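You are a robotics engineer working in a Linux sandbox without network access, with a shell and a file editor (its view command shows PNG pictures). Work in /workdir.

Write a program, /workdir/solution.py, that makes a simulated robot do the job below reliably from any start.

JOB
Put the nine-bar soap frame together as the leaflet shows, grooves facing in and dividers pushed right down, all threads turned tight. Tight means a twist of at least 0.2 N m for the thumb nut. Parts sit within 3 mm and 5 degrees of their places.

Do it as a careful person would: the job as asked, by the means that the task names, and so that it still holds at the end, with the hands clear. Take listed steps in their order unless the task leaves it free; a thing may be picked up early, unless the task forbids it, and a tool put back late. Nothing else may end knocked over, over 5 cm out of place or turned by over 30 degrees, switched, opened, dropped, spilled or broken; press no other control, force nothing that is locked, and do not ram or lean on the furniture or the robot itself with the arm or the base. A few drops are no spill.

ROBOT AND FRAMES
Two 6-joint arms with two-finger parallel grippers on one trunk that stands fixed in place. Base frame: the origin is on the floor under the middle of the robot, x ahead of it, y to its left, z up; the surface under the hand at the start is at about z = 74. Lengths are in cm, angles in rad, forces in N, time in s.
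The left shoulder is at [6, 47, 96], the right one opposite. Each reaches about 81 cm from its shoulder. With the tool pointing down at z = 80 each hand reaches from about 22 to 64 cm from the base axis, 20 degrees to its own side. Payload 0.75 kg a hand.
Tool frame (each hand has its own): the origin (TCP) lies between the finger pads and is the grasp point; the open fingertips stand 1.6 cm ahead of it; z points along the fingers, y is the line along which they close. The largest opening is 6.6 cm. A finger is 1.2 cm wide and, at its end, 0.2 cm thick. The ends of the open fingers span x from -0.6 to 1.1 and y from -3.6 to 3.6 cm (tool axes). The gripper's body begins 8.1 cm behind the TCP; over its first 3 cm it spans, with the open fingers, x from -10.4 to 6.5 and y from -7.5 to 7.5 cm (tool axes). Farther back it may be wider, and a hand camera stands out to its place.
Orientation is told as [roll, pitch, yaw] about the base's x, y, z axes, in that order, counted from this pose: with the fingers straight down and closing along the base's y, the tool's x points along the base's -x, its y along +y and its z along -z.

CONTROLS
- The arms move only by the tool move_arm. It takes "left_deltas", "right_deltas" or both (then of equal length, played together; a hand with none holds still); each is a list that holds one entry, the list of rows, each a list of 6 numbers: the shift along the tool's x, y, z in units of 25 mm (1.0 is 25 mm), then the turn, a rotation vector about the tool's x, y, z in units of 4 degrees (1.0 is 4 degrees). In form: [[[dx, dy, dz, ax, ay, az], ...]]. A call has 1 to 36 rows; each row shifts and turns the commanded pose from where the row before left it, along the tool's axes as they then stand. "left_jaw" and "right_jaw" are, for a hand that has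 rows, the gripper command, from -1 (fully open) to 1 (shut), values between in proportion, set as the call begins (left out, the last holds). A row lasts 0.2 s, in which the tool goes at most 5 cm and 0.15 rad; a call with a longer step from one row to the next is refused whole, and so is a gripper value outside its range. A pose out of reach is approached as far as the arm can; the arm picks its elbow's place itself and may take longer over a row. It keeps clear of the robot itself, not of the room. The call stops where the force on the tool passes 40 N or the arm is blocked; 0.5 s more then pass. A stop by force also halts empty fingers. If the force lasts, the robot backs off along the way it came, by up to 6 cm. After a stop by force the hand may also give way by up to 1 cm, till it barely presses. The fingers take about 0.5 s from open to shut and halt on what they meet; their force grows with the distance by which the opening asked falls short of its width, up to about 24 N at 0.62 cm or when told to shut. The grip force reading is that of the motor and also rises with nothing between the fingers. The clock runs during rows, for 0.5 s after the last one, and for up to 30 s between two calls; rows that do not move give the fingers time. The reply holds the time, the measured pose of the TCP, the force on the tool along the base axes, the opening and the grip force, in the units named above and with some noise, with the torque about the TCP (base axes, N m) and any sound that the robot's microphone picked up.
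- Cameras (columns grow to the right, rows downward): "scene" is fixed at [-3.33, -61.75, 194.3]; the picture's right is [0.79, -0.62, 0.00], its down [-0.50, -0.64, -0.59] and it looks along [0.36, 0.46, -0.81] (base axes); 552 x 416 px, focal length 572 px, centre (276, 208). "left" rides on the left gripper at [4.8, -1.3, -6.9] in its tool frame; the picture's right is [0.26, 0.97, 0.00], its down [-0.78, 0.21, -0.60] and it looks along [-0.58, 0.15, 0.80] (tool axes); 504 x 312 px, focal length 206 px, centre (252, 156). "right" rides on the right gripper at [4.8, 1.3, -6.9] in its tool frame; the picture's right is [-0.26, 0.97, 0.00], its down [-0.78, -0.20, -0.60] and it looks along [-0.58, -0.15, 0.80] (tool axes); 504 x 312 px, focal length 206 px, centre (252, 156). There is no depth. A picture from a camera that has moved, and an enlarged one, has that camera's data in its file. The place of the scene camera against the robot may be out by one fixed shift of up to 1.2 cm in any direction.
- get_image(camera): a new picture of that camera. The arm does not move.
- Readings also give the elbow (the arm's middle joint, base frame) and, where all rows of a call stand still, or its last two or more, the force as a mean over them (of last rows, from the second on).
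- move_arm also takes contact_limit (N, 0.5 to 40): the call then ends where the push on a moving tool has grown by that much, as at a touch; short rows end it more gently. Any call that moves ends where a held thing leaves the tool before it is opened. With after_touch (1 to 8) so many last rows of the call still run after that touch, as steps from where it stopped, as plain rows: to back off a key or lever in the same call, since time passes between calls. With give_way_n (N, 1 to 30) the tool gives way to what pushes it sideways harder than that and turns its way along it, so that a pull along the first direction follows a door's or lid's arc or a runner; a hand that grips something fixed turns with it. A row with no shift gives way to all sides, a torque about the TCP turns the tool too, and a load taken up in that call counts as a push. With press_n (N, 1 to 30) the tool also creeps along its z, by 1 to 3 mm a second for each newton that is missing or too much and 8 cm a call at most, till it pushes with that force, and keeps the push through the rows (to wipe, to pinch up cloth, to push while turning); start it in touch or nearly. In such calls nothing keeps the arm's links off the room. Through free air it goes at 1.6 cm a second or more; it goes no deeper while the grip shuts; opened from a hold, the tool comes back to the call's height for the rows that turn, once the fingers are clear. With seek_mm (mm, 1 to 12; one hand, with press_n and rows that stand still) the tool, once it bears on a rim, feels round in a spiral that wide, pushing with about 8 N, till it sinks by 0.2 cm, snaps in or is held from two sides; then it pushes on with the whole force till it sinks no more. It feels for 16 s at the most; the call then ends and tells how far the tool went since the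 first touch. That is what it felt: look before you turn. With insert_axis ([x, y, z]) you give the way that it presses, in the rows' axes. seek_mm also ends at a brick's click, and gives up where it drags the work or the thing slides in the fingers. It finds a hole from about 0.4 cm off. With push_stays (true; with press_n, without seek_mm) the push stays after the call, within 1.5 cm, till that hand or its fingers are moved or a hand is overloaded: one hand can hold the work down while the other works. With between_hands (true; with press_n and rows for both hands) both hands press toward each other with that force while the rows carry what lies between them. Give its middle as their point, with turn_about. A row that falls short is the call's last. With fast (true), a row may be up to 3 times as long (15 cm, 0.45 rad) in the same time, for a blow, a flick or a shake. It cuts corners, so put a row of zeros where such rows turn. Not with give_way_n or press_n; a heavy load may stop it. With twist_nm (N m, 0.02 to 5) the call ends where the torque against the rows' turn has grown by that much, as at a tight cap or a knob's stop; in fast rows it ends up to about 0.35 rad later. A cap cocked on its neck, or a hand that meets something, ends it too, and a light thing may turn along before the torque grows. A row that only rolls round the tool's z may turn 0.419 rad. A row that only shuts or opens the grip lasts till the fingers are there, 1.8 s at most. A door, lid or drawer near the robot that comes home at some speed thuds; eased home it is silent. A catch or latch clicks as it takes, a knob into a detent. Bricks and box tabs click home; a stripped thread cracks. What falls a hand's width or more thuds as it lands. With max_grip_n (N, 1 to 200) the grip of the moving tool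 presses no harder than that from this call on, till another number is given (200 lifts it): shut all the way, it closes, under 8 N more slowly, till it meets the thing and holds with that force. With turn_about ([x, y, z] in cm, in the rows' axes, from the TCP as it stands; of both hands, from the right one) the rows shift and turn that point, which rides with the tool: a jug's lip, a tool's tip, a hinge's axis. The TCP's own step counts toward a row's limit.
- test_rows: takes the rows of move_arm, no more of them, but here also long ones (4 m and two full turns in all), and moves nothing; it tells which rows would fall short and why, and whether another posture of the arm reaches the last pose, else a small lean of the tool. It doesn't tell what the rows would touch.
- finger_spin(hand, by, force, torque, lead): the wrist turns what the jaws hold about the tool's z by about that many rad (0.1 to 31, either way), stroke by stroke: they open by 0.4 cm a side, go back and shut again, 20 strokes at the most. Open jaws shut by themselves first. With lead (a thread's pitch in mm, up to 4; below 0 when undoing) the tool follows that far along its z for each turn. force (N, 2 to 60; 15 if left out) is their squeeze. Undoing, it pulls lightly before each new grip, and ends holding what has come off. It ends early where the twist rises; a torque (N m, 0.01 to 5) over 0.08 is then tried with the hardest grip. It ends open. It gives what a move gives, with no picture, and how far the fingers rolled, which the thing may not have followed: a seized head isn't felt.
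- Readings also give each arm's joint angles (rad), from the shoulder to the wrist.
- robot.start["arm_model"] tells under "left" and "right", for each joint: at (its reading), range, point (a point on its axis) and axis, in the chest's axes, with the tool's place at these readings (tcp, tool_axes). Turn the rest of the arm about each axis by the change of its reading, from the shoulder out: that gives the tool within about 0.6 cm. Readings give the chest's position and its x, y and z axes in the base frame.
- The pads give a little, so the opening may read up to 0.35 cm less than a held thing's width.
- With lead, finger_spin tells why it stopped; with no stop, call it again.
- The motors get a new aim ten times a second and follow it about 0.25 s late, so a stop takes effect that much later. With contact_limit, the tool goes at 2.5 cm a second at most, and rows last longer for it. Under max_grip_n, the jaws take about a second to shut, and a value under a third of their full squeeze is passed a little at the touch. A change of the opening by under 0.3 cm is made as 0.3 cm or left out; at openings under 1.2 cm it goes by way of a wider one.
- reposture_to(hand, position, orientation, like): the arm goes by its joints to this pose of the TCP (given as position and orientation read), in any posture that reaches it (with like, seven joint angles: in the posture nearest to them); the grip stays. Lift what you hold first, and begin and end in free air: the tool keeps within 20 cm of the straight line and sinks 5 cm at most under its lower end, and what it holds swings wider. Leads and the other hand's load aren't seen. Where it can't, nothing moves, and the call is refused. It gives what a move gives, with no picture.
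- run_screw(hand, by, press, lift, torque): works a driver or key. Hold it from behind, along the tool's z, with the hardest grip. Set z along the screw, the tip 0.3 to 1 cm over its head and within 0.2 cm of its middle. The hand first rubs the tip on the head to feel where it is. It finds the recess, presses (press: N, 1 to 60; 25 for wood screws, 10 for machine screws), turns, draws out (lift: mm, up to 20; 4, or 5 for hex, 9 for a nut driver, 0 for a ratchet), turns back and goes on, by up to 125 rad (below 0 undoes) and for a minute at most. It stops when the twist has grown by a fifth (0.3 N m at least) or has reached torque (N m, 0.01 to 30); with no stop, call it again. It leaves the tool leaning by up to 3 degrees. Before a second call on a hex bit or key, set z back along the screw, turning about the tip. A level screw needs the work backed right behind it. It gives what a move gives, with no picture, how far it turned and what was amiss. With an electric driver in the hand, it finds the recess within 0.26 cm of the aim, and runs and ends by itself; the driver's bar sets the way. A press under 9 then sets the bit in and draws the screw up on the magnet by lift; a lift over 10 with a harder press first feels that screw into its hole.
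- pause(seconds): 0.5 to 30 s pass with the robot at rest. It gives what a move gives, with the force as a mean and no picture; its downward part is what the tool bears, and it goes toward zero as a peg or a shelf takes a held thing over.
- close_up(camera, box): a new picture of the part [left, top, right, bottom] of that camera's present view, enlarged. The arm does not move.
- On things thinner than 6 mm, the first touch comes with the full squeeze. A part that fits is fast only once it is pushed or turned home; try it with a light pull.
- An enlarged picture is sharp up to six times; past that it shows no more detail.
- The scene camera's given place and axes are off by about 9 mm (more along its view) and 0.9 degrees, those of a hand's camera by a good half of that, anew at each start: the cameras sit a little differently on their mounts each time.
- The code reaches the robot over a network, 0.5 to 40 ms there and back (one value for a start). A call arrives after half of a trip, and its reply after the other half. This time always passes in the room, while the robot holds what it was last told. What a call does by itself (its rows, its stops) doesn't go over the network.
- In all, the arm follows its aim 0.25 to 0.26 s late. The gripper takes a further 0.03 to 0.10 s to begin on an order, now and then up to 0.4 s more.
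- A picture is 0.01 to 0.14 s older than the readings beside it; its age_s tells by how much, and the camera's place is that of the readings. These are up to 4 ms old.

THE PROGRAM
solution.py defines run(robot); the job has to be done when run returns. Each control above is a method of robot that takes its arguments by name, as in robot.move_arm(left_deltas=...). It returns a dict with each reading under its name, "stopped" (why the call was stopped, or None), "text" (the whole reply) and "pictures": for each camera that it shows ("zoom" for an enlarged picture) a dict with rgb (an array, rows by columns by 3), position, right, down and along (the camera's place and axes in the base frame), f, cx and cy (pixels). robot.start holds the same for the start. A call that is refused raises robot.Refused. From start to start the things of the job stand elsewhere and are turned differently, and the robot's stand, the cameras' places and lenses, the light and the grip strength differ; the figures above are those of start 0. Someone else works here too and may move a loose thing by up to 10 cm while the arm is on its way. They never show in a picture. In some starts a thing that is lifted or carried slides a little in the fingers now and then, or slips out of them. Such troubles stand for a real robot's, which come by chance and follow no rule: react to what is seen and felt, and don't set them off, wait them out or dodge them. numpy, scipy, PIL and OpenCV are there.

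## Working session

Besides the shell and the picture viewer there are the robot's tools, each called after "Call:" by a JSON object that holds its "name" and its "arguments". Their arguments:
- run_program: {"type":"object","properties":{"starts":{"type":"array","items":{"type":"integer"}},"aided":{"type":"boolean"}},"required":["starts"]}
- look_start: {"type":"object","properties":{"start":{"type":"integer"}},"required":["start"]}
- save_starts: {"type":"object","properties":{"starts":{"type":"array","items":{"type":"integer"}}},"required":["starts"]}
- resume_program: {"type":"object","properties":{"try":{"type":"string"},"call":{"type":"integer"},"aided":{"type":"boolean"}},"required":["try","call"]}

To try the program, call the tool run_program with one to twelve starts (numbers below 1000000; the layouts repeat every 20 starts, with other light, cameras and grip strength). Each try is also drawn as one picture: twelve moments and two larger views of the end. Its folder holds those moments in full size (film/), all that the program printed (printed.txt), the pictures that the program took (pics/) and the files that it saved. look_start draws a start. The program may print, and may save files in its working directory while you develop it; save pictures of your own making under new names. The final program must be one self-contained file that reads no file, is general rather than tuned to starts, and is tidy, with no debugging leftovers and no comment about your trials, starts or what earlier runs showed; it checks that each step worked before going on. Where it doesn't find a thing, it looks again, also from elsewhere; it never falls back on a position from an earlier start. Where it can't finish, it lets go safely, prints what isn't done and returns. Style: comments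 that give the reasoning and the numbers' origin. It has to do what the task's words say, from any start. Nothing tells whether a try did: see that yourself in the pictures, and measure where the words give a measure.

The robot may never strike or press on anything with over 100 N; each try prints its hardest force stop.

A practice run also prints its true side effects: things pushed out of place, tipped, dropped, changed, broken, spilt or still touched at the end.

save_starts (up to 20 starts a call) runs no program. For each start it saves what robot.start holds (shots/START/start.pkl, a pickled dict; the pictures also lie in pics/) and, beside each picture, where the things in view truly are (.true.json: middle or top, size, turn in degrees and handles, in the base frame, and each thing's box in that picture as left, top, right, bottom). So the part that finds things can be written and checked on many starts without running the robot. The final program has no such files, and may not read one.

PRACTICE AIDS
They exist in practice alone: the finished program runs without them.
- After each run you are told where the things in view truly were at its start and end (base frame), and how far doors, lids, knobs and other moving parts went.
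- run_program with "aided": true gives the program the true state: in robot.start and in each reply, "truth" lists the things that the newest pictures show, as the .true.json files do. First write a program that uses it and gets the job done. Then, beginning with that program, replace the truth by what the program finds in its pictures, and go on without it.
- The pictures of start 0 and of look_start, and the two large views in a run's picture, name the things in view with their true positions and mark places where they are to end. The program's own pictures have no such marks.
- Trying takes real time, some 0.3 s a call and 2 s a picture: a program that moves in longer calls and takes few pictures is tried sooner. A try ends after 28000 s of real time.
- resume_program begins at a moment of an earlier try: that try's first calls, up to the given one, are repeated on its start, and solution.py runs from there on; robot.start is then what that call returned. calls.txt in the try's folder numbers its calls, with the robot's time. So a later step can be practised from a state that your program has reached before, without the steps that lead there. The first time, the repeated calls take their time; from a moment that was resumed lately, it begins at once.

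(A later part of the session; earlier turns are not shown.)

Call:
{"name": "run_program", "arguments": {"starts": [260,261,262,263,265,267,269,270,272,273,277,279]}}

```text
start 260: the program ran to its end; ended at 1820 s after 1041 calls; force stops 0; side effects: none; picture: runs/039_start260/film.png
truly, at the start (base frame, cm): frame base middle [51.7, -1.7, 78.4], turned 170.0 degrees; frame side middle [53.2, 30.9, 77.1], turned -88.0 degrees; frame side middle [57.6, 31.0, 77.1], turned -88.0 degrees; frame end middle [53.8, -27.5, 77.1], turned -90.0 degrees; frame end middle [58.2, -27.5, 77.1], turned -90.0 degrees; long divider middle [45.6, 30.7, 76.9], turned -88.0 degrees; long divider middle [49.2, 30.8, 76.9], turned -88.0 degrees; cross divider middle [46.2, -27.5, 76.9], turned -90.0 degrees; cross divider middle [49.8, -27.5, 76.9], turned -90.0 degrees; clamp bar middle [41.4, 30.5, 76.2], turned -88.0 degrees; clamp bar middle [30.6, 28.8, 74.6], turned -95.0 degrees; thumb nut middle [32.0, -6.2, 74.8], turned -146.0 degrees; thumb nut middle [39.7, -25.1, 75.6], turned 90.0 degrees; thumb nut middle [38.5, -30.6, 75.6], turned -5.0 degrees; thumb nut middle [69.7, -37.5, 74.8], turned -123.0 degrees; short parts rack middle [48.2, -27.5, 75.1], turned -90.0 degrees
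truly, at the end (base frame, cm): frame base middle [38.5, 1.0, 78.4], turned -177.0 degrees; frame side middle [38.2, 9.1, 77.9], turned 3.0 degrees; frame side middle [39.0, -7.1, 77.9], turned -177.0 degrees; frame end middle [28.1, 0.5, 77.9], turned 93.0 degrees; frame end middle [49.0, 1.5, 77.9], turned -87.0 degrees; long divider middle [38.4, 3.6, 78.1], turned 3.0 degrees; long divider middle [38.7, -1.5, 78.1], turned 3.0 degrees; cross divider middle [35.2, 0.9, 78.1], turned -87.0 degrees; cross divider middle [41.9, 1.2, 78.1], turned -87.0 degrees; clamp bar middle [39.1, -7.0, 80.8], turned -177.0 degrees; clamp bar middle [38.1, 9.0, 80.8], turned 3.0 degrees; thumb nut middle [50.8, -6.4, 82.2], turned -4.0 degrees; thumb nut middle [26.3, 8.4, 82.2], turned -42.0 degrees; thumb nut middle [49.9, 9.7, 82.2], turned -105.0 degrees; long parts rack middle [47.6, 30.7, 75.1], turned -88.0 degrees; short parts rack middle [48.2, -27.5, 75.1], turned -90.0 degrees
The frame is together and all nuts are tight.

start 261: the program ran to its end; ended at 1543 s after 850 calls; force stops 0; side effects: none; picture: runs/039_start261/film.png
truly, at the start (base frame, cm): frame base middle [51.2, -0.5, 78.4], turned -90.0 degrees; frame side middle [53.6, 29.5, 77.1], turned -88.0 degrees; frame side middle [58.0, 29.7, 77.1], turned -88.0 degrees; frame end middle [53.8, -27.5, 77.1], turned -90.0 degrees; frame end middle [58.2, -27.5, 77.1], turned -90.0 degrees; long divider middle [46.0, 29.3, 76.9], turned -88.0 degrees; long divider middle [49.6, 29.4, 76.9], turned -88.0 degrees; cross divider middle [46.2, -27.5, 76.9], turned -90.0 degrees; cross divider middle [49.8, -27.5, 76.9], turned -90.0 degrees; clamp bar middle [41.9, 29.1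, 76.2], turned -88.0 degrees; clamp bar middle [34.0, 21.1, 75.2], turned -105.0 degrees; thumb nut middle [66.3, -13.3, 74.8], turned -130.0 degrees; thumb nut middle [39.7, -25.1, 75.6], turned 90.0 degrees; thumb nut middle [39.7, -29.9, 75.6], turned 90.0 degrees; long parts rack middle [48.0, 29.3, 75.1], turned -88.0 degrees; short parts rack middle [48.2, -27.5, 75.1], turned -90.0 degrees
truly, at the end (base frame, cm): frame base middle [38.0, -3.1, 78.4], turned -88.0 degrees; frame side middle [46.1, -2.9, 77.9], turned -88.0 degrees; frame side middle [29.9, -3.4, 77.9], turned 92.0 degrees; frame end middle [38.3, -13.6, 77.9], turned -178.0 degrees; frame end middle [37.8, 7.3, 77.9], turned 2.0 degrees; long divider middle [35.5, -3.2, 78.1], turned -89.0 degrees; long divider middle [40.6, -3.0, 78.1], turned 92.0 degrees; cross divider middle [38.2, -6.4, 78.1], turned -178.0 degrees; cross divider middle [38.0, 0.3, 78.1], turned -178.0 degrees; clamp bar middle [46.1, -2.9, 80.8], turned 91.0 degrees; clamp bar middle [30.0, -3.5, 80.8], turned -89.0 degrees; thumb nut middle [45.7, 8.9, 82.2], turned -130.0 degrees; thumb nut middle [30.2, -15.1, 82.2], turned 26.0 degrees; thumb nut middle [29.6, 8.5, 82.2], turned 40.0 degrees; thumb nut middle [46.3, -14.7, 82.2], turned -69.0 degrees; long parts rack middle [48.0, 29.3, 75.1], turned -88.0 degrees
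The frame is together and all nuts are tight.

start 262: the program ran to its end; ended at 1504 s after 835 calls; force stops 0; side effects: none; picture: runs/039_start262/film.png
truly, at the start (base frame, cm): frame base middle [49.9, -1.2, 78.4], turned -84.0 degrees; frame side middle [54.6, 29.7, 77.1], turned -88.0 degrees; frame side middle [59.0, 29.9, 77.1], turned -88.0 degrees; frame end middle [53.8, -27.5, 77.1], turned -90.0 degrees; frame end middle [58.2, -27.5, 77.1], turned -90.0 degrees; long divider middle [47.0, 29.4, 76.9], turned -88.0 degrees; long divider middle [50.6, 29.5, 76.9], turned -88.0 degrees; cross divider middle [46.2, -27.5, 76.9], turned -90.0 degrees; cross divider middle [49.8, -27.5, 76.9], turned -90.0 degrees; clamp bar middle [42.8, 29.2, 76.2], turned -88.0 degrees; clamp bar middle [38.8, 29.1, 76.2], turned -88.0 degrees; thumb nut middle [43.1, -44.2, 74.8], turned -24.0 degrees; thumb nut middle [39.7, -25.1, 75.6], turned 90.0 degrees; thumb nut middle [39.7, -29.9, 75.6], turned 90.0 degrees; thumb nut middle [32.1, -14.2, 74.8], turned 106.0 degrees; short parts rack middle [48.2, -27.5, 75.1], turned -90.0 degrees
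truly, at the end (base frame, cm): frame base middle [37.7, -2.1, 78.4], turned -92.0 degrees; frame side middle [45.8, -2.3, 77.9], turned -92.0 degrees; frame end middle [37.5, -12.6, 77.9], turned 178.0 degrees; frame end middle [38.1, 8.3, 77.9], turned -2.0 degrees; long divider middle [35.3, -2.0, 78.1], turned -92.0 degrees; long divider middle [40.4, -2.2, 78.1], turned -92.0 degrees; cross divider middle [37.7, -5.5, 78.1], turned 179.0 degrees; cross divider middle [37.9, 1.2, 78.1], turned 179.0 degrees; clamp bar middle [45.9, -2.5, 80.8], turned 88.0 degrees; clamp bar middle [29.8, -2.0, 80.8], turned -92.0 degrees; thumb nut middle [29.3, -13.7, 82.2], turned -52.0 degrees; thumb nut middle [45.4, -14.2, 82.2], turned 34.0 degrees; thumb nut middle [30.0, 9.9, 82.2], turned 34.0 degrees; thumb nut middle [46.1, 9.4, 82.2], turned -111.0 degrees; long parts rack middle [48.8, 29.5, 75.1], turned -88.0 degrees; short parts rack middle [48.1, -27.5, 75.1], turned -90.0 degrees
truly, parts that move: microwave door turns from 0 (shut) to 100 (open) degrees: 0 at the start, 0 to 0 on the way, 0 at the end
The frame is together and all nuts are tight.

start 263: the program ran to its end; ended at 1555 s after 926 calls; force stops 0; side effects: none; picture: runs/039_start263/film.png
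truly, at the start (base frame, cm): frame base middle [45.6, -15.9, 78.4], turned -93.0 degrees; frame side middle [48.8, 14.7, 77.1], turned -92.0 degrees; frame side middle [53.2, 14.6, 77.1], turned -92.0 degrees; frame end middle [48.8, -42.5, 77.1], turned -90.0 degrees; frame end middle [53.2, -42.5, 77.1], turned -90.0 degrees; long divider middle [41.2, 15.0, 76.9], turned -92.0 degrees; long divider middle [44.8, 14.9, 76.9], turned -92.0 degrees; cross divider middle [41.2, -42.5, 76.9], turned -90.0 degrees; cross divider middle [44.8, -42.5, 76.9], turned -90.0 degrees; clamp bar middle [37.0, 15.1, 76.2], turned -92.0 degrees; clamp bar middle [28.7, 7.0, 75.0], turned -87.0 degrees; thumb nut middle [28.6, -16.5, 74.8], turned -21.0 degrees; thumb nut middle [34.7, -40.1, 75.6], turned 90.0 degrees; thumb nut middle [33.9, -48.1, 75.6], turned 157.0 degrees; thumb nut middle [53.5, -57.1, 74.8], turned 97.0 degrees; long parts rack middle [43.2, 14.9, 75.1], turned -92.0 degrees
truly, at the end (base frame, cm): frame base middle [32.1, -14.5, 78.4], turned -89.0 degrees; frame side middle [24.1, -14.7, 77.9], turned 91.0 degrees; frame side middle [40.2, -14.3, 77.9], turned -89.0 degrees; frame end middle [32.4, -25.0, 77.9], turned -179.0 degrees; frame end middle [31.9, -4.1, 77.9], turned 1.0 degrees; long divider middle [29.6, -14.5, 78.1], turned 91.0 degrees; long divider middle [34.7, -14.4, 78.1], turned -89.0 degrees; cross divider middle [32.2, -17.8, 78.1], turned -179.0 degrees; cross divider middle [32.1, -11.1, 78.1], turned -179.0 degrees; clamp bar middle [40.2, -14.3, 80.8], turned -89.0 degrees; clamp bar middle [24.1, -14.7, 80.8], turned 91.0 degrees; thumb nut middle [39.9, -2.6, 82.2], turned 50.0 degrees; thumb nut middle [23.8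, -2.9, 82.2], turned 69.0 degrees; thumb nut middle [40.3, -26.2, 82.2], turned 115.0 degrees; thumb nut middle [24.3, -26.5, 82.2], turned 32.0 degrees; short parts rack middle [43.2, -42.5, 75.1], turned -90.0 degrees
The frame is together and all nuts are tight.

start 265: the program ran to its end; ended at 1544 s after 888 calls; force stops 0; side effects: none; picture: runs/039_start265/film.png
truly, at the start (base frame, cm): frame base middle [49.5, -15.5, 78.4], turned -82.0 degrees; frame side middle [50.1, 14.7, 77.1], turned -92.0 degrees; frame side middle [54.5, 14.5, 77.1], turned -92.0 degrees; frame end middle [48.8, -42.5, 77.1], turned -90.0 degrees; frame end middle [53.2, -42.5, 77.1], turned -90.0 degrees; long divider middle [42.5, 14.9, 76.9], turned -92.0 degrees; long divider middle [46.1, 14.8, 76.9], turned -92.0 degrees; cross divider middle [41.2, -42.5, 76.9], turned -90.0 degrees; cross divider middle [44.8, -42.5, 76.9], turned -90.0 degrees; clamp bar middle [38.3, 15.0, 76.2], turned -92.0 degrees; clamp bar middle [31.5, 15.1, 75.7], turned -81.0 degrees; thumb nut middle [31.0, -8.7, 74.8], turned 173.0 degrees; thumb nut middle [34.7, -40.1, 75.6], turned 90.0 degrees; thumb nut middle [34.7, -44.9, 75.6], turned 90.0 degrees; thumb nut middle [37.8, -59.7, 74.8], turned 99.0 degrees; short parts rack middle [43.2, -42.5, 75.1], turned -90.0 degrees
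truly, at the end (base frame, cm): frame base middle [32.8, -13.3, 78.4], turned -92.0 degrees; frame side middle [24.8, -13.0, 77.9], turned 88.0 degrees; frame side middle [40.9, -13.5, 77.9], turned -92.0 degrees; frame end middle [32.6, -23.7, 77.9], turned 178.0 degrees; frame end middle [33.2, -2.8, 77.9], turned -2.0 degrees; long divider middle [30.3, -13.1, 78.1], turned 88.0 degrees; long divider middle [35.4, -13.3, 78.1], turned -92.0 degrees; cross divider middle [32.8, -16.6, 78.1], turned 178.0 degrees; cross divider middle [33.0, -9.9, 78.1], turned 178.0 degrees; clamp bar middle [41.0, -13.4, 80.8], turned -92.0 degrees; clamp bar middle [24.9, -13.1, 80.8], turned 88.0 degrees; thumb nut middle [41.3, -1.7, 82.2], turned -14.0 degrees; thumb nut middle [24.4, -24.8, 82.2], turned 32.0 degrees; thumb nut middle [40.5, -25.3, 82.2], turned 78.0 degrees; thumb nut middle [25.2, -1.2, 82.2], turned 136.0 degrees; short parts rack middle [43.2, -42.5, 75.1], turned -90.0 degrees
The frame is together and all nuts are tight.

start 267: the program ran to its end; ended at 1500 s after 852 calls; force stops 0; side effects: none; picture: runs/039_start267/film.png
truly, at the start (base frame, cm): frame base middle [48.1, -1.8, 78.4], turned -177.0 degrees; frame side middle [50.4, 31.1, 77.1], turned -85.0 degrees; frame side middle [54.8, 31.5, 77.1], turned -85.0 degrees; frame end middle [48.8, -27.5, 77.1], turned -90.0 degrees; frame end middle [53.2, -27.5, 77.1], turned -90.0 degrees; long divider middle [42.8, 30.5, 76.9], turned -85.0 degrees; long divider middle [46.4, 30.8, 76.9], turned -85.0 degrees; cross divider middle [41.2, -27.5, 76.9], turned -90.0 degrees; cross divider middle [44.8, -27.5, 76.9], turned -90.0 degrees; clamp bar middle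 [38.6, 30.1, 76.2], turned -85.0 degrees; clamp bar middle [27.6, 37.3, 74.6], turned 90.0 degrees; thumb nut middle [42.9, -43.0, 74.8], turned 175.0 degrees; thumb nut middle [34.7, -25.1, 75.6], turned 90.0 degrees; thumb nut middle [34.7, -29.9, 75.6], turned 90.0 degrees; thumb nut middle [27.9, -24.5, 74.8], turned 14.0 degrees; long parts rack middle [44.8, 30.6, 75.1], turned -85.0 degrees
truly, at the end (base frame, cm): frame base middle [35.5, 2.2, 78.4], turned 179.0 degrees; frame side middle [35.7, 10.2, 77.9], turned -1.0 degrees; frame side middle [35.4, -5.9, 77.9], turned 179.0 degrees; frame end middle [46.0, 1.9, 77.9], turned -91.0 degrees; frame end middle [25.1, 2.3, 77.9], turned 89.0 degrees; long divider middle [35.6, 4.7, 78.1], turned -1.0 degrees; long divider middle [35.5, -0.4, 78.1], turned -1.0 degrees; cross divider middle [32.2, 2.2, 78.1], turned -91.0 degrees; cross divider middle [38.9, 2.1, 78.1], turned -91.0 degrees; clamp bar middle [35.7, 10.1, 80.8], turned -1.0 degrees; clamp bar middle [35.5, -6.0, 80.8], turned -1.0 degrees; thumb nut middle [47.2, -6.1, 82.2], turned 117.0 degrees; thumb nut middle [23.9, 10.5, 82.2], turned 53.0 degrees; thumb nut middle [23.6, -5.6, 82.2], turned 45.0 degrees; thumb nut middle [47.5, 10.0, 82.2], turned -2.0 degrees; long parts rack middle [44.8, 30.6, 75.1], turned -85.0 degrees
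The frame is together and all nuts are tight.

start 269: the program ran to its end; ended at 1820 s after 1065 calls; force stops 0; side effects: none; picture: runs/039_start269/film.png
truly, at the start (base frame, cm): frame base middle [57.2, -7.6, 78.4], turned 171.0 degrees; frame side middle [59.0, 22.9, 77.1], turned -86.0 degrees; frame side middle [63.4, 23.2, 77.1], turned -86.0 degrees; frame end middle [58.8, -32.5, 77.1], turned -90.0 degrees; frame end middle [63.2, -32.5, 77.1], turned -90.0 degrees; long divider middle [51.4, 22.4, 76.9], turned -86.0 degrees; long divider middle [55.0, 22.6, 76.9], turned -86.0 degrees; cross divider middle [51.2, -32.5, 76.9], turned -90.0 degrees; cross divider middle [54.8, -32.5, 76.9], turned -90.0 degrees; clamp bar middle [47.3, 22.1, 76.2], turned -86.0 degrees; clamp bar middle [41.5, 27.0, 76.2], turned -87.0 degrees; thumb nut middle [51.3, -48.3, 74.8], turned 66.0 degrees; thumb nut middle [44.7, -30.1, 75.6], turned 90.0 degrees; thumb nut middle [44.7, -34.9, 75.6], turned 90.0 degrees; thumb nut middle [37.0, -29.7, 74.8], turned 60.0 degrees; short parts rack middle [53.2, -32.5, 75.1], turned -90.0 degrees
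truly, at the end (base frame, cm): frame base middle [44.7, -3.5, 78.4], turned 175.0 degrees; frame side middle [45.4, 4.4, 77.9], turned -5.0 degrees; frame side middle [44.0, -11.6, 77.9], turned 175.0 degrees; frame end middle [34.3, -2.7, 77.9], turned 85.0 degrees; frame end middle [55.1, -4.4, 77.9], turned -95.0 degrees; long divider middle [44.9, -1.0, 78.1], turned 175.0 degrees; long divider middle [44.5, -6.1, 78.1], turned -5.0 degrees; cross divider middle [41.3, -3.2, 78.1], turned -95.0 degrees; cross divider middle [48.0, -3.8, 78.1], turned -95.0 degrees; clamp bar middle [45.4, 4.4, 80.8], turned -5.0 degrees; clamp bar middle [44.1, -11.6, 80.8], turned 175.0 degrees; thumb nut middle [32.3, -10.6, 82.2], turned 33.0 degrees; thumb nut middle [33.6, 5.5, 82.2], turned 59.0 degrees; thumb nut middle [57.1, 3.5, 82.2], turned 92.0 degrees; short parts rack middle [53.1, -32.5, 75.1], turned -90.0 degrees; long parts rack middle [53.4, 22.5, 75.1], turned -86.0 degrees
The frame is together and all nuts are tight.

start 270: the program ran to its end; ended at 1481 s after 863 calls; force stops 0; side effects: none; picture: runs/039_start270/film.png
truly, at the start (base frame, cm): frame base middle [51.5, 3.9, 78.4], turned -82.0 degrees; frame side middle [49.5, 35.7, 77.1], turned -94.0 degrees; frame side middle [53.9, 35.4, 77.1], turned -94.0 degrees; frame end middle [48.8, -22.5, 77.1], turned -90.0 degrees; frame end middle [53.2, -22.5, 77.1], turned -90.0 degrees; long divider middle [41.9, 36.3, 76.9], turned -94.0 degrees; long divider middle [45.5, 36.0, 76.9], turned -94.0 degrees; cross divider middle [41.2, -22.5, 76.9], turned -90.0 degrees; cross divider middle [44.8, -22.5, 76.9], turned -90.0 degrees; clamp bar middle [37.7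, 36.6, 76.2], turned -94.0 degrees; clamp bar middle [33.7, 36.9, 76.2], turned -94.0 degrees; thumb nut middle [31.2, 17.4, 74.8], turned -177.0 degrees; thumb nut middle [34.7, -20.1, 75.6], turned 90.0 degrees; thumb nut middle [34.7, -24.9, 75.6], turned 90.0 degrees; thumb nut middle [40.4, -34.0, 74.8], turned 116.0 degrees; long parts rack middle [43.9, 36.1, 75.1], turned -94.0 degrees
truly, at the end (base frame, cm): frame base middle [32.9, 3.0, 78.4], turned -90.0 degrees; frame side middle [41.0, 3.1, 77.9], turned -90.0 degrees; frame side middle [24.8, 3.0, 77.9], turned 90.0 degrees; frame end middle [32.9, -7.4, 77.9], turned -180.0 degrees; frame end middle [32.9, 13.4, 77.9], turned 0.0 degrees; long divider middle [30.3, 3.0, 78.1], turned -90.0 degrees; long divider middle [35.4, 3.0, 78.1], turned -90.0 degrees; cross divider middle [33.0, -0.3, 78.1], turned -179.0 degrees; cross divider middle [32.9, 6.4, 78.1], turned 0.0 degrees; clamp bar middle [41.0, 3.0, 80.8], turned -90.0 degrees; clamp bar middle [24.9, 2.9, 80.8], turned -90.0 degrees; thumb nut middle [40.9, 14.8, 82.2], turned 41.0 degrees; thumb nut middle [41.0, -8.8, 82.2], turned 16.0 degrees; thumb nut middle [24.9, -8.8, 82.2], turned -2.0 degrees; thumb nut middle [24.8, 14.8, 82.2], turned 21.0 degrees; long parts rack middle [43.8, 36.1, 75.1], turned -94.0 degrees
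The frame is together and all nuts are tight.

start 272: the program ran to its end; ended at 1544 s after 861 calls; force stops 0; side effects: none; picture: runs/039_start272/film.png
truly, at the start (base frame, cm): frame base middle [55.8, 0.4, 78.4], turned -90.0 degrees; frame side middle [53.0, 30.7, 77.1], turned -88.0 degrees; frame side middle [57.4, 30.9, 77.1], turned -88.0 degrees; frame end middle [53.8, -27.5, 77.1], turned -90.0 degrees; frame end middle [58.2, -27.5, 77.1], turned -90.0 degrees; long divider middle [45.4, 30.5, 76.9], turned -88.0 degrees; long divider middle [49.0, 30.6, 76.9], turned -88.0 degrees; cross divider middle [46.2, -27.5, 76.9], turned -90.0 degrees; cross divider middle [49.8, -27.5, 76.9], turned -90.0 degrees; clamp bar middle [41.2, 30.4, 76.2], turned -88.0 degrees; clamp bar middle [33.7, 37.7, 75.6], turned -81.0 degrees; thumb nut middle [31.3, -31.6, 74.8], turned -33.0 degrees; thumb nut middle [39.7, -25.1, 75.6], turned 90.0 degrees; thumb nut middle [39.7, -29.9, 75.6], turned 90.0 degrees; thumb nut middle [35.7, 0.2, 74.8], turned -65.0 degrees; long parts rack middle [47.4, 30.6, 75.1], turned -88.0 degrees
truly, at the end (base frame, cm): frame base middle [37.6, -2.2, 78.4], turned -90.0 degrees; frame side middle [45.7, -2.3, 77.9], turned -90.0 degrees; frame side middle [29.5, -2.1, 77.9], turned 90.0 degrees; frame end middle [37.6, -12.7, 77.9], turned 180.0 degrees; frame end middle [37.8, 8.2, 77.9], turned 0.0 degrees; long divider middle [35.1, -2.2, 78.1], turned -90.0 degrees; long divider middle [40.2, -2.3, 78.1], turned -91.0 degrees; cross divider middle [37.6, -5.6, 78.1], turned 180.0 degrees; cross divider middle [37.7, 1.2, 78.1], turned 180.0 degrees; clamp bar middle [29.7,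 -2.2, 80.8], turned -90.0 degrees; clamp bar middle [45.8, -2.2, 80.8], turned 90.0 degrees; thumb nut middle [29.4, -14.0, 82.2], turned -119.0 degrees; thumb nut middle [29.6, 9.6, 82.2], turned 50.0 degrees; thumb nut middle [45.5, -14.1, 82.2], turned 45.0 degrees; thumb nut middle [45.7, 9.5, 82.2], turned -106.0 degrees; long parts rack middle [47.4, 30.6, 75.1], turned -88.0 degrees
The frame is together and all nuts are tight.

start 273: the program ran to its end; ended at 1468 s after 870 calls; force stops 0; side effects: none; picture: runs/039_start273/film.png
truly, at the start (base frame, cm): frame base middle [46.0, -0.5, 78.4], turned -97.0 degrees; frame side middle [42.7, 31.7, 77.1], turned -91.0 degrees; frame side middle [47.1, 31.7, 77.1], turned -91.0 degrees; frame end middle [43.8, -27.5, 77.1], turned -90.0 degrees; frame end middle [48.2, -27.5, 77.1], turned -90.0 degrees; long divider middle [35.1, 31.9, 76.9], turned -91.0 degrees; long divider middle [38.7, 31.8, 76.9], turned -91.0 degrees; cross divider middle [36.2, -27.5, 76.9], turned -90.0 degrees; cross divider middle [39.8, -27.5, 76.9], turned -90.0 degrees; clamp bar middle [30.9, 31.9, 76.2], turned -91.0 degrees; clamp bar middle [26.9, 32.0, 76.2], turned -91.0 degrees; thumb nut middle [42.9, -40.9, 74.8], turned -67.0 degrees; thumb nut middle [29.7, -25.1, 75.6], turned 90.0 degrees; thumb nut middle [29.7, -29.9, 75.6], turned 90.0 degrees; thumb nut middle [27.3, -4.0, 74.8], turned -165.0 degrees; short parts rack middle [38.2, -27.5, 75.1], turned -90.0 degrees
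truly, at the end (base frame, cm): frame base middle [32.5, -1.4, 78.4], turned -90.0 degrees; frame side middle [40.6, -1.3, 77.9], turned -90.0 degrees; frame side middle [24.4, -1.4, 77.9], turned 90.0 degrees; frame end middle [32.5, -11.8, 77.9], turned -180.0 degrees; frame end middle [32.5, 9.1, 77.9], turned 0.0 degrees; long divider middle [30.0, -1.3, 78.1], turned -90.0 degrees; long divider middle [35.1, -1.3, 78.1], turned -90.0 degrees; cross divider middle [32.6, -4.7, 78.1], turned -180.0 degrees; cross divider middle [32.6, 2.1, 78.1], turned -180.0 degrees; clamp bar middle [40.7, -1.4, 80.8], turned -90.0 degrees; clamp bar middle [24.6, -1.5, 80.8], turned -90.0 degrees; thumb nut middle [24.5, -13.2, 82.2], turned -99.0 degrees; thumb nut middle [40.6, -13.1, 82.2], turned 17.0 degrees; thumb nut middle [24.4, 10.4, 82.2], turned 12.0 degrees; thumb nut middle [40.5, 10.5, 82.2], turned 52.0 degrees; long parts rack middle [37.2, 31.8, 75.1], turned -91.0 degrees
The frame is together and all nuts are tight.

start 277: the program ran to its end; ended at 1535 s after 863 calls; force stops 0; side effects: none; picture: runs/039_start277/film.png
truly, at the start (base frame, cm): frame base middle [51.5, -0.7, 78.4], turned -91.0 degrees; frame side middle [54.9, 31.9, 77.1], turned -91.0 degrees; frame side middle [59.3, 31.8, 77.1], turned -91.0 degrees; frame end middle [53.8, -27.5, 77.1], turned -90.0 degrees; frame end middle [58.2, -27.5, 77.1], turned -90.0 degrees; long divider middle [47.3, 32.0, 76.9], turned -91.0 degrees; long divider middle [50.9, 31.9, 76.9], turned -91.0 degrees; cross divider middle [46.2, -27.5, 76.9], turned -90.0 degrees; cross divider middle [49.8, -27.5, 76.9], turned -90.0 degrees; clamp bar middle [43.1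, 32.1, 76.2], turned -91.0 degrees; clamp bar middle [29.2, 20.8, 74.6], turned 90.0 degrees; thumb nut middle [39.0, -41.4, 74.8], turned 60.0 degrees; thumb nut middle [39.7, -25.1, 75.6], turned 90.0 degrees; thumb nut middle [39.7, -29.9, 75.6], turned 90.0 degrees; thumb nut middle [30.4, -33.6, 74.8], turned 1.0 degrees; long parts rack middle [49.3, 32.0, 75.1], turned -91.0 degrees
truly, at the end (base frame, cm): frame base middle [39.0, -3.3, 78.4], turned -92.0 degrees; frame side middle [47.1, -3.5, 77.9], turned -92.0 degrees; frame side middle [31.0, -2.9, 77.9], turned 88.0 degrees; frame end middle [38.7, -13.7, 77.9], turned 178.0 degrees; frame end middle [39.4, 7.2, 77.9], turned -2.0 degrees; long divider middle [36.5, -3.1, 78.1], turned -92.0 degrees; long divider middle [41.6, -3.3, 78.1], turned 88.0 degrees; cross divider middle [38.9, -6.6, 78.1], turned 178.0 degrees; cross divider middle [39.2, 0.2, 78.1], turned 178.0 degrees; clamp bar middle [47.1, -3.6, 80.8], turned 87.0 degrees; clamp bar middle [31.1, -3.0, 80.8], turned 88.0 degrees; thumb nut middle [30.5, -14.7, 82.2], turned 9.0 degrees; thumb nut middle [47.6, 8.2, 82.2], turned 89.0 degrees; thumb nut middle [31.5, 8.8, 82.2], turned 68.0 degrees; thumb nut middle [46.6, -15.4, 82.2], turned -60.0 degrees; long parts rack middle [49.8, 31.9, 75.1], turned -91.0 degrees
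The frame is together and all nuts are tight.

start 279: the program ran to its end; ended at 1508 s after 857 calls; force stops 0; side effects: none; picture: runs/039_start279/film.png
truly, at the start (base frame, cm): frame base middle [50.1, 5.4, 78.4], turned -91.0 degrees; frame side middle [54.6, 36.5, 77.1], turned -88.0 degrees; frame side middle [59.0, 36.6, 77.1], turned -88.0 degrees; frame end middle [53.8, -22.5, 77.1], turned -90.0 degrees; frame end middle [58.2, -22.5, 77.1], turned -90.0 degrees; long divider middle [47.0, 36.3, 76.9], turned -88.0 degrees; long divider middle [50.6, 36.4, 76.9], turned -88.0 degrees; cross divider middle [46.2, -22.5, 76.9], turned -90.0 degrees; cross divider middle [49.8, -22.5, 76.9], turned -90.0 degrees; clamp bar middle [42.8, 36.1, 76.2], turned -88.0 degrees; clamp bar middle [35.0, 38.6, 74.6], turned 93.0 degrees; thumb nut middle [37.1, -14.7, 75.6], turned 169.0 degrees; thumb nut middle [39.7, -20.1, 75.6], turned 90.0 degrees; thumb nut middle [39.7, -24.9, 75.6], turned 90.0 degrees; thumb nut middle [41.9, -38.8, 74.8], turned -158.0 degrees; long parts rack middle [49.0, 36.3, 75.1], turned -88.0 degrees
truly, at the end (base frame, cm): frame base middle [39.1, 2.6, 78.4], turned -84.0 degrees; frame side middle [47.2, 3.5, 77.9], turned -84.0 degrees; frame side middle [31.1, 1.8, 77.9], turned 96.0 degrees; frame end middle [40.2, -7.8, 77.9], turned -174.0 degrees; frame end middle [38.1, 13.0, 77.9], turned 6.0 degrees; long divider middle [36.6, 2.4, 78.1], turned -84.0 degrees; long divider middle [41.7, 2.9, 78.1], turned -84.0 degrees; cross divider middle [39.5, -0.7, 78.1], turned -174.0 degrees; cross divider middle [38.8, 6.0, 78.1], turned -174.0 degrees; clamp bar middle [31.2,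 1.7, 80.8], turned -84.0 degrees; clamp bar middle [47.2, 3.4, 80.8], turned 96.0 degrees; thumb nut middle [29.9, 13.5, 82.2], turned 131.0 degrees; thumb nut middle [48.3, -8.3, 82.2], turned 28.0 degrees; thumb nut middle [32.3, -10.0, 82.2], turned 16.0 degrees; thumb nut middle [45.9, 15.2, 82.2], turned -148.0 degrees; long parts rack middle [48.9, 36.3, 75.1], turned -88.0 degrees
The frame is together and all nuts are tight.
```

```bash
cd /workdir && cmp solution.py old/final_039.py && echo same && ls -d runs/039_* && for d in runs/039_*; do echo "== $d"; cat $d/printed.txt | tail -5; grep -c . $d/calls.txt; grep -i -n -E "left the tool|thud|slip|slid|crack" $d/calls.txt | cut -c1-200 | head -8; done
```

```text
same
runs/039_start260
runs/039_start261
runs/039_start262
runs/039_start263
runs/039_start265
runs/039_start267
runs/039_start269
runs/039_start270
runs/039_start272
runs/039_start273
runs/039_start277
runs/039_start279
== runs/039_start260
The frame is together and all nuts are tight.
1041
== runs/039_start261
The frame is together and all nuts are tight.
850
== runs/039_start262
The frame is together and all nuts are tight.
835
== runs/039_start263
The frame is together and all nuts are tight.
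926
== runs/039_start265
The frame is together and all nuts are tight.
888
== runs/039_start267
The frame is together and all nuts are tight.
852
== runs/039_start269
The frame is together and all nuts are tight.
1065
== runs/039_start270
The frame is together and all nuts are tight.
863
== runs/039_start272
The frame is together and all nuts are tight.
861
== runs/039_start273
The frame is together and all nuts are tight.
870
== runs/039_start277
The frame is together and all nuts are tight.
863
== runs/039_start279
The frame is together and all nuts are tight.
857
```

```bash
cd /workdir && ls runs/039_start260 runs/039_start260/film && head -20 runs/039_start260/calls.txt | cut -c1-250
```

```text
runs/039_start260:
calls.txt
film
film.png
pics
printed.txt
solution.py

runs/039_start260/film:
00_0s.png
01_69s.png
02_115s.png
03_191s.png
04_272s.png
05_429s.png
06_600s.png
07_884s.png
08_1052s.png
09_1297s.png
10_1516s.png
11_1820s.png
1 0.0 s get_image
2 0.1 s get_image
3 3.6 s move_arm
4 3.7 s get_image
5 7.5 s move_arm
6 7.5 s get_image
7 7.5 s get_image
8 10.5 s move_arm
9 10.5 s get_image
10 13.5 s move_arm
11 13.5 s get_image
12 16.3 s move_arm
13 16.3 s get_image
14 19.1 s move_arm
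15 19.1 s get_image
16 23.5 s move_arm
17 23.5 s get_image
18 28.7 s move_arm
19 28.7 s get_image
20 28.8 s get_image
```

View /workdir/runs/039_start260/film.png

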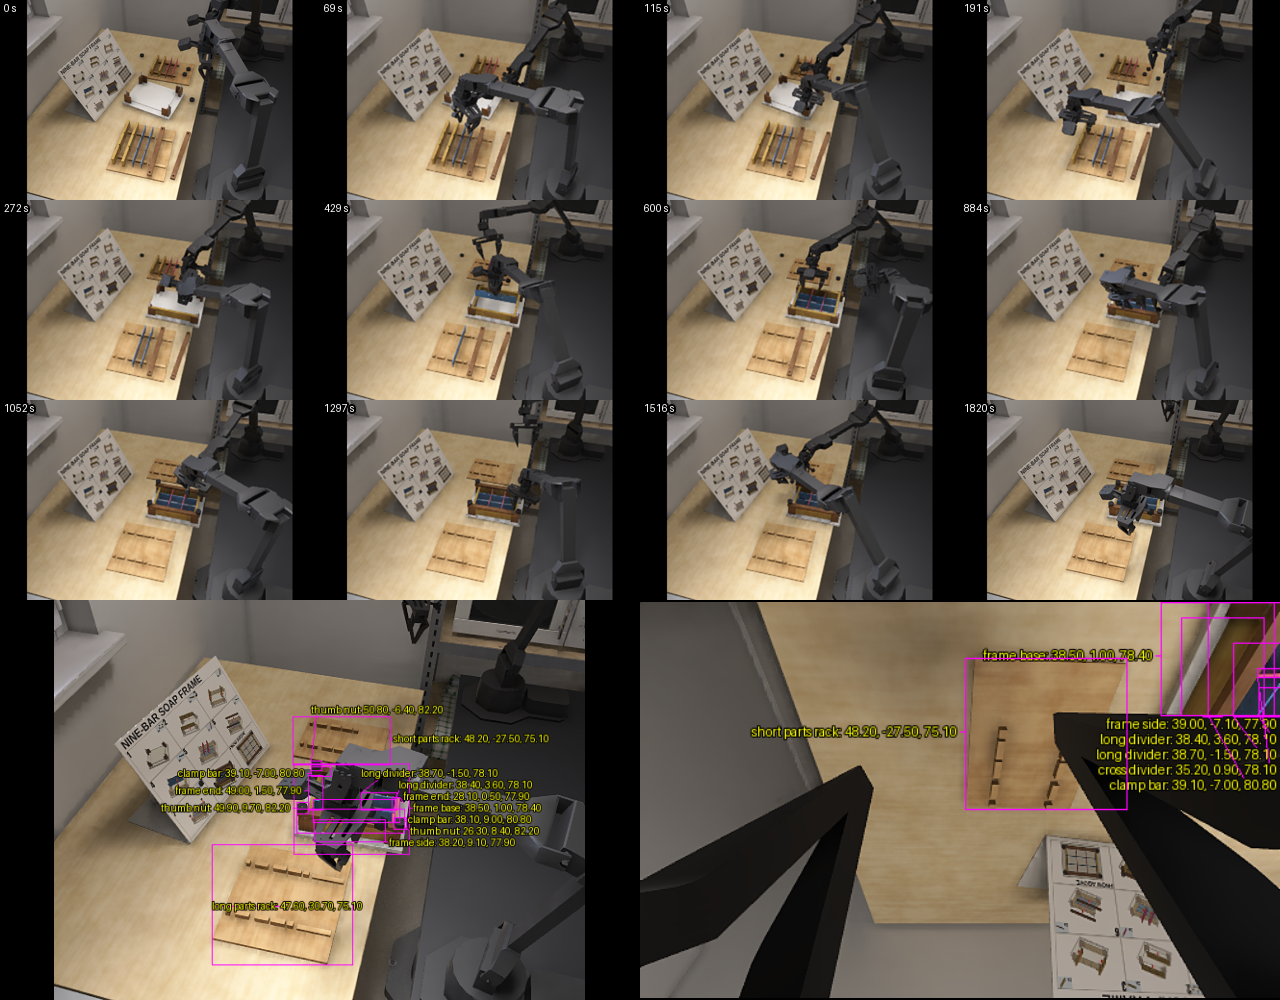

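View /workdir/runs/039_start262/film.png

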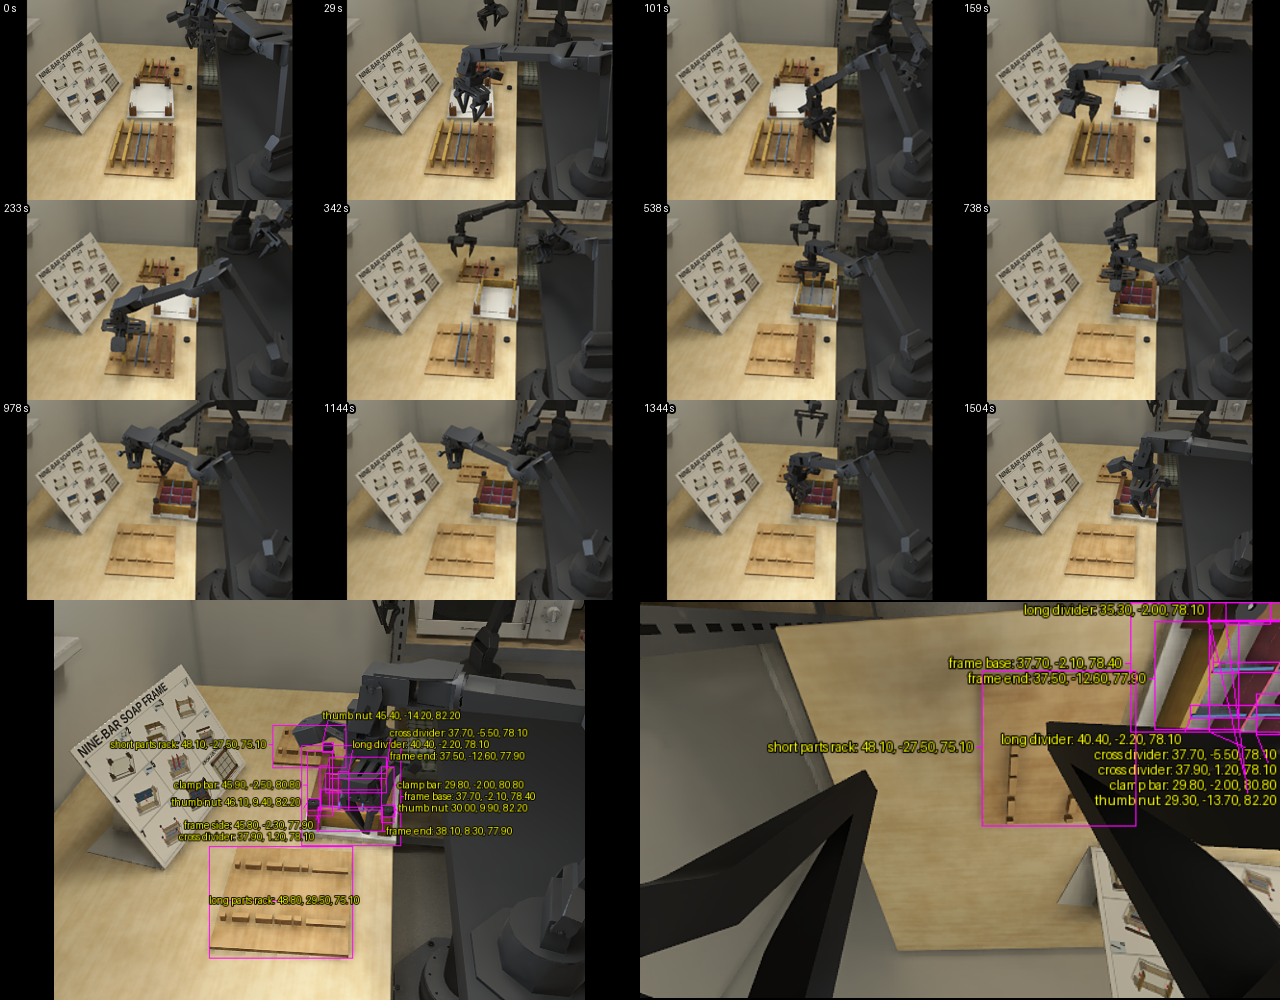

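View /workdir/runs/039_start269/film.png

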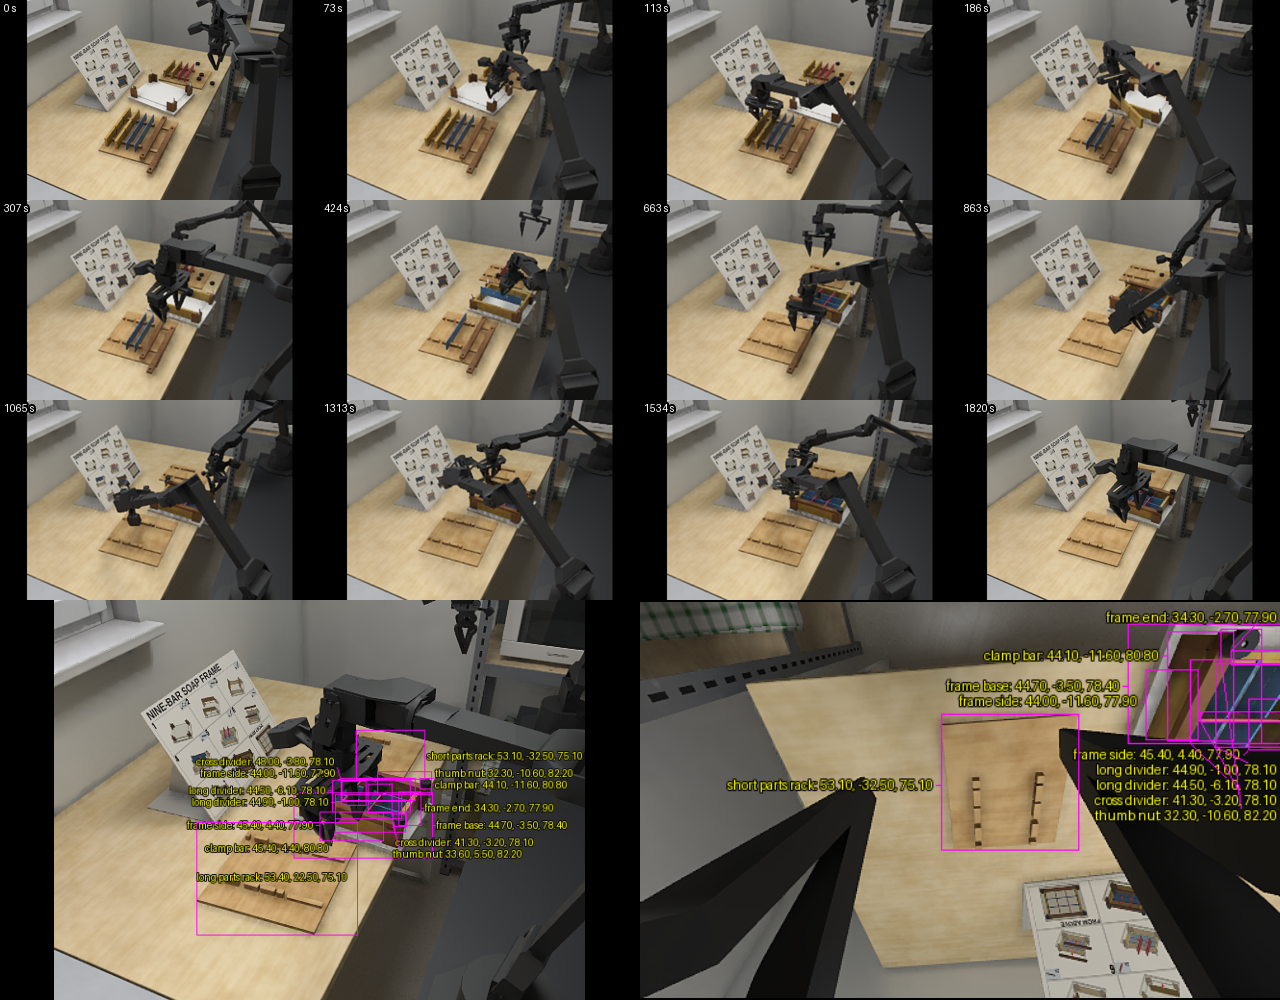

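```bash
cd /workdir && for s in 260 262 269; do echo == $s; ls runs/039_start$s/pics | grep png | wc -l; ls runs/039_start$s/pics | grep png | tail -8; tail -14 runs/039_start$s/calls.txt; done; cat mont.py
```

```text
== 260
309
962_zoom.png
963_zoom.png
969_zoom.png
975_zoom.png
981_zoom.png
986_zoom.png
991_zoom.png
996_zoom.png
1028 1799.2 s move_arm
1029 1800.5 s move_arm
1030 1801.8 s move_arm
1031 1803.2 s move_arm
1032 1804.3 s move_arm
1033 1805.6 s move_arm
1034 1807.8 s move_arm
1035 1809.7 s move_arm
1036 1809.7 s close_up
1037 1809.7 s close_up
1038 1809.8 s close_up
1039 1812.1 s pause
1040 1816.1 s move_arm
1041 1820.3 s move_arm
== 262
281
831_zoom.png
837_zoom.png
845_zoom.png
851_zoom.png
866_zoom.png
884_zoom.png
885_zoom.png
886_zoom.png
822 1478.7 s move_arm
823 1479.8 s move_arm
824 1481.0 s move_arm
825 1482.1 s move_arm
826 1483.2 s move_arm
827 1484.6 s move_arm
828 1486.5 s move_arm
829 1488.3 s move_arm
830 1488.3 s close_up
831 1488.3 s close_up
832 1488.4 s close_up
833 1490.7 s pause
834 1498.1 s move_arm
835 1503.5 s move_arm
== 269
304
960_zoom.png
966_zoom.png
971_zoom.png
976_zoom.png
982_zoom.png
988_zoom.png
993_zoom.png
998_zoom.png
1052 1796.4 s move_arm
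1053 1798.3 s move_arm
1054 1799.6 s move_arm
1055 1800.8 s move_arm
1056 1801.9 s move_arm
1057 1803.2 s move_arm
1058 1805.1 s move_arm
1059 1806.8 s move_arm
1060 1806.8 s close_up
1061 1806.9 s close_up
1062 1806.9 s close_up
1063 1809.2 s pause
1064 1813.8 s move_arm
1065 1819.8 s move_arm
import sys
from PIL import Image
def mont(files,out,cols=3,scale=1.0):
    ims=[Image.open(f).convert('RGB') for f in files]
    if scale!=1: ims=[i.resize((int(i.width*scale),int(i.height*scale)),Image.LANCZOS) for i in ims]
    w=max(i.width for i in ims);h=max(i.height for i in ims)
    rows=(len(ims)+cols-1)//cols
    W=Image.new('RGB',(w*min(cols,len(ims)),h*rows))
    for j,im in enumerate(ims): W.paste(im,((j%cols)*w,(j//cols)*h))
    W.save(out)
if __name__=='__main__':
    mont(sys.argv[4:],sys.argv[1],int(sys.argv[2]),float(sys.argv[3]))
```

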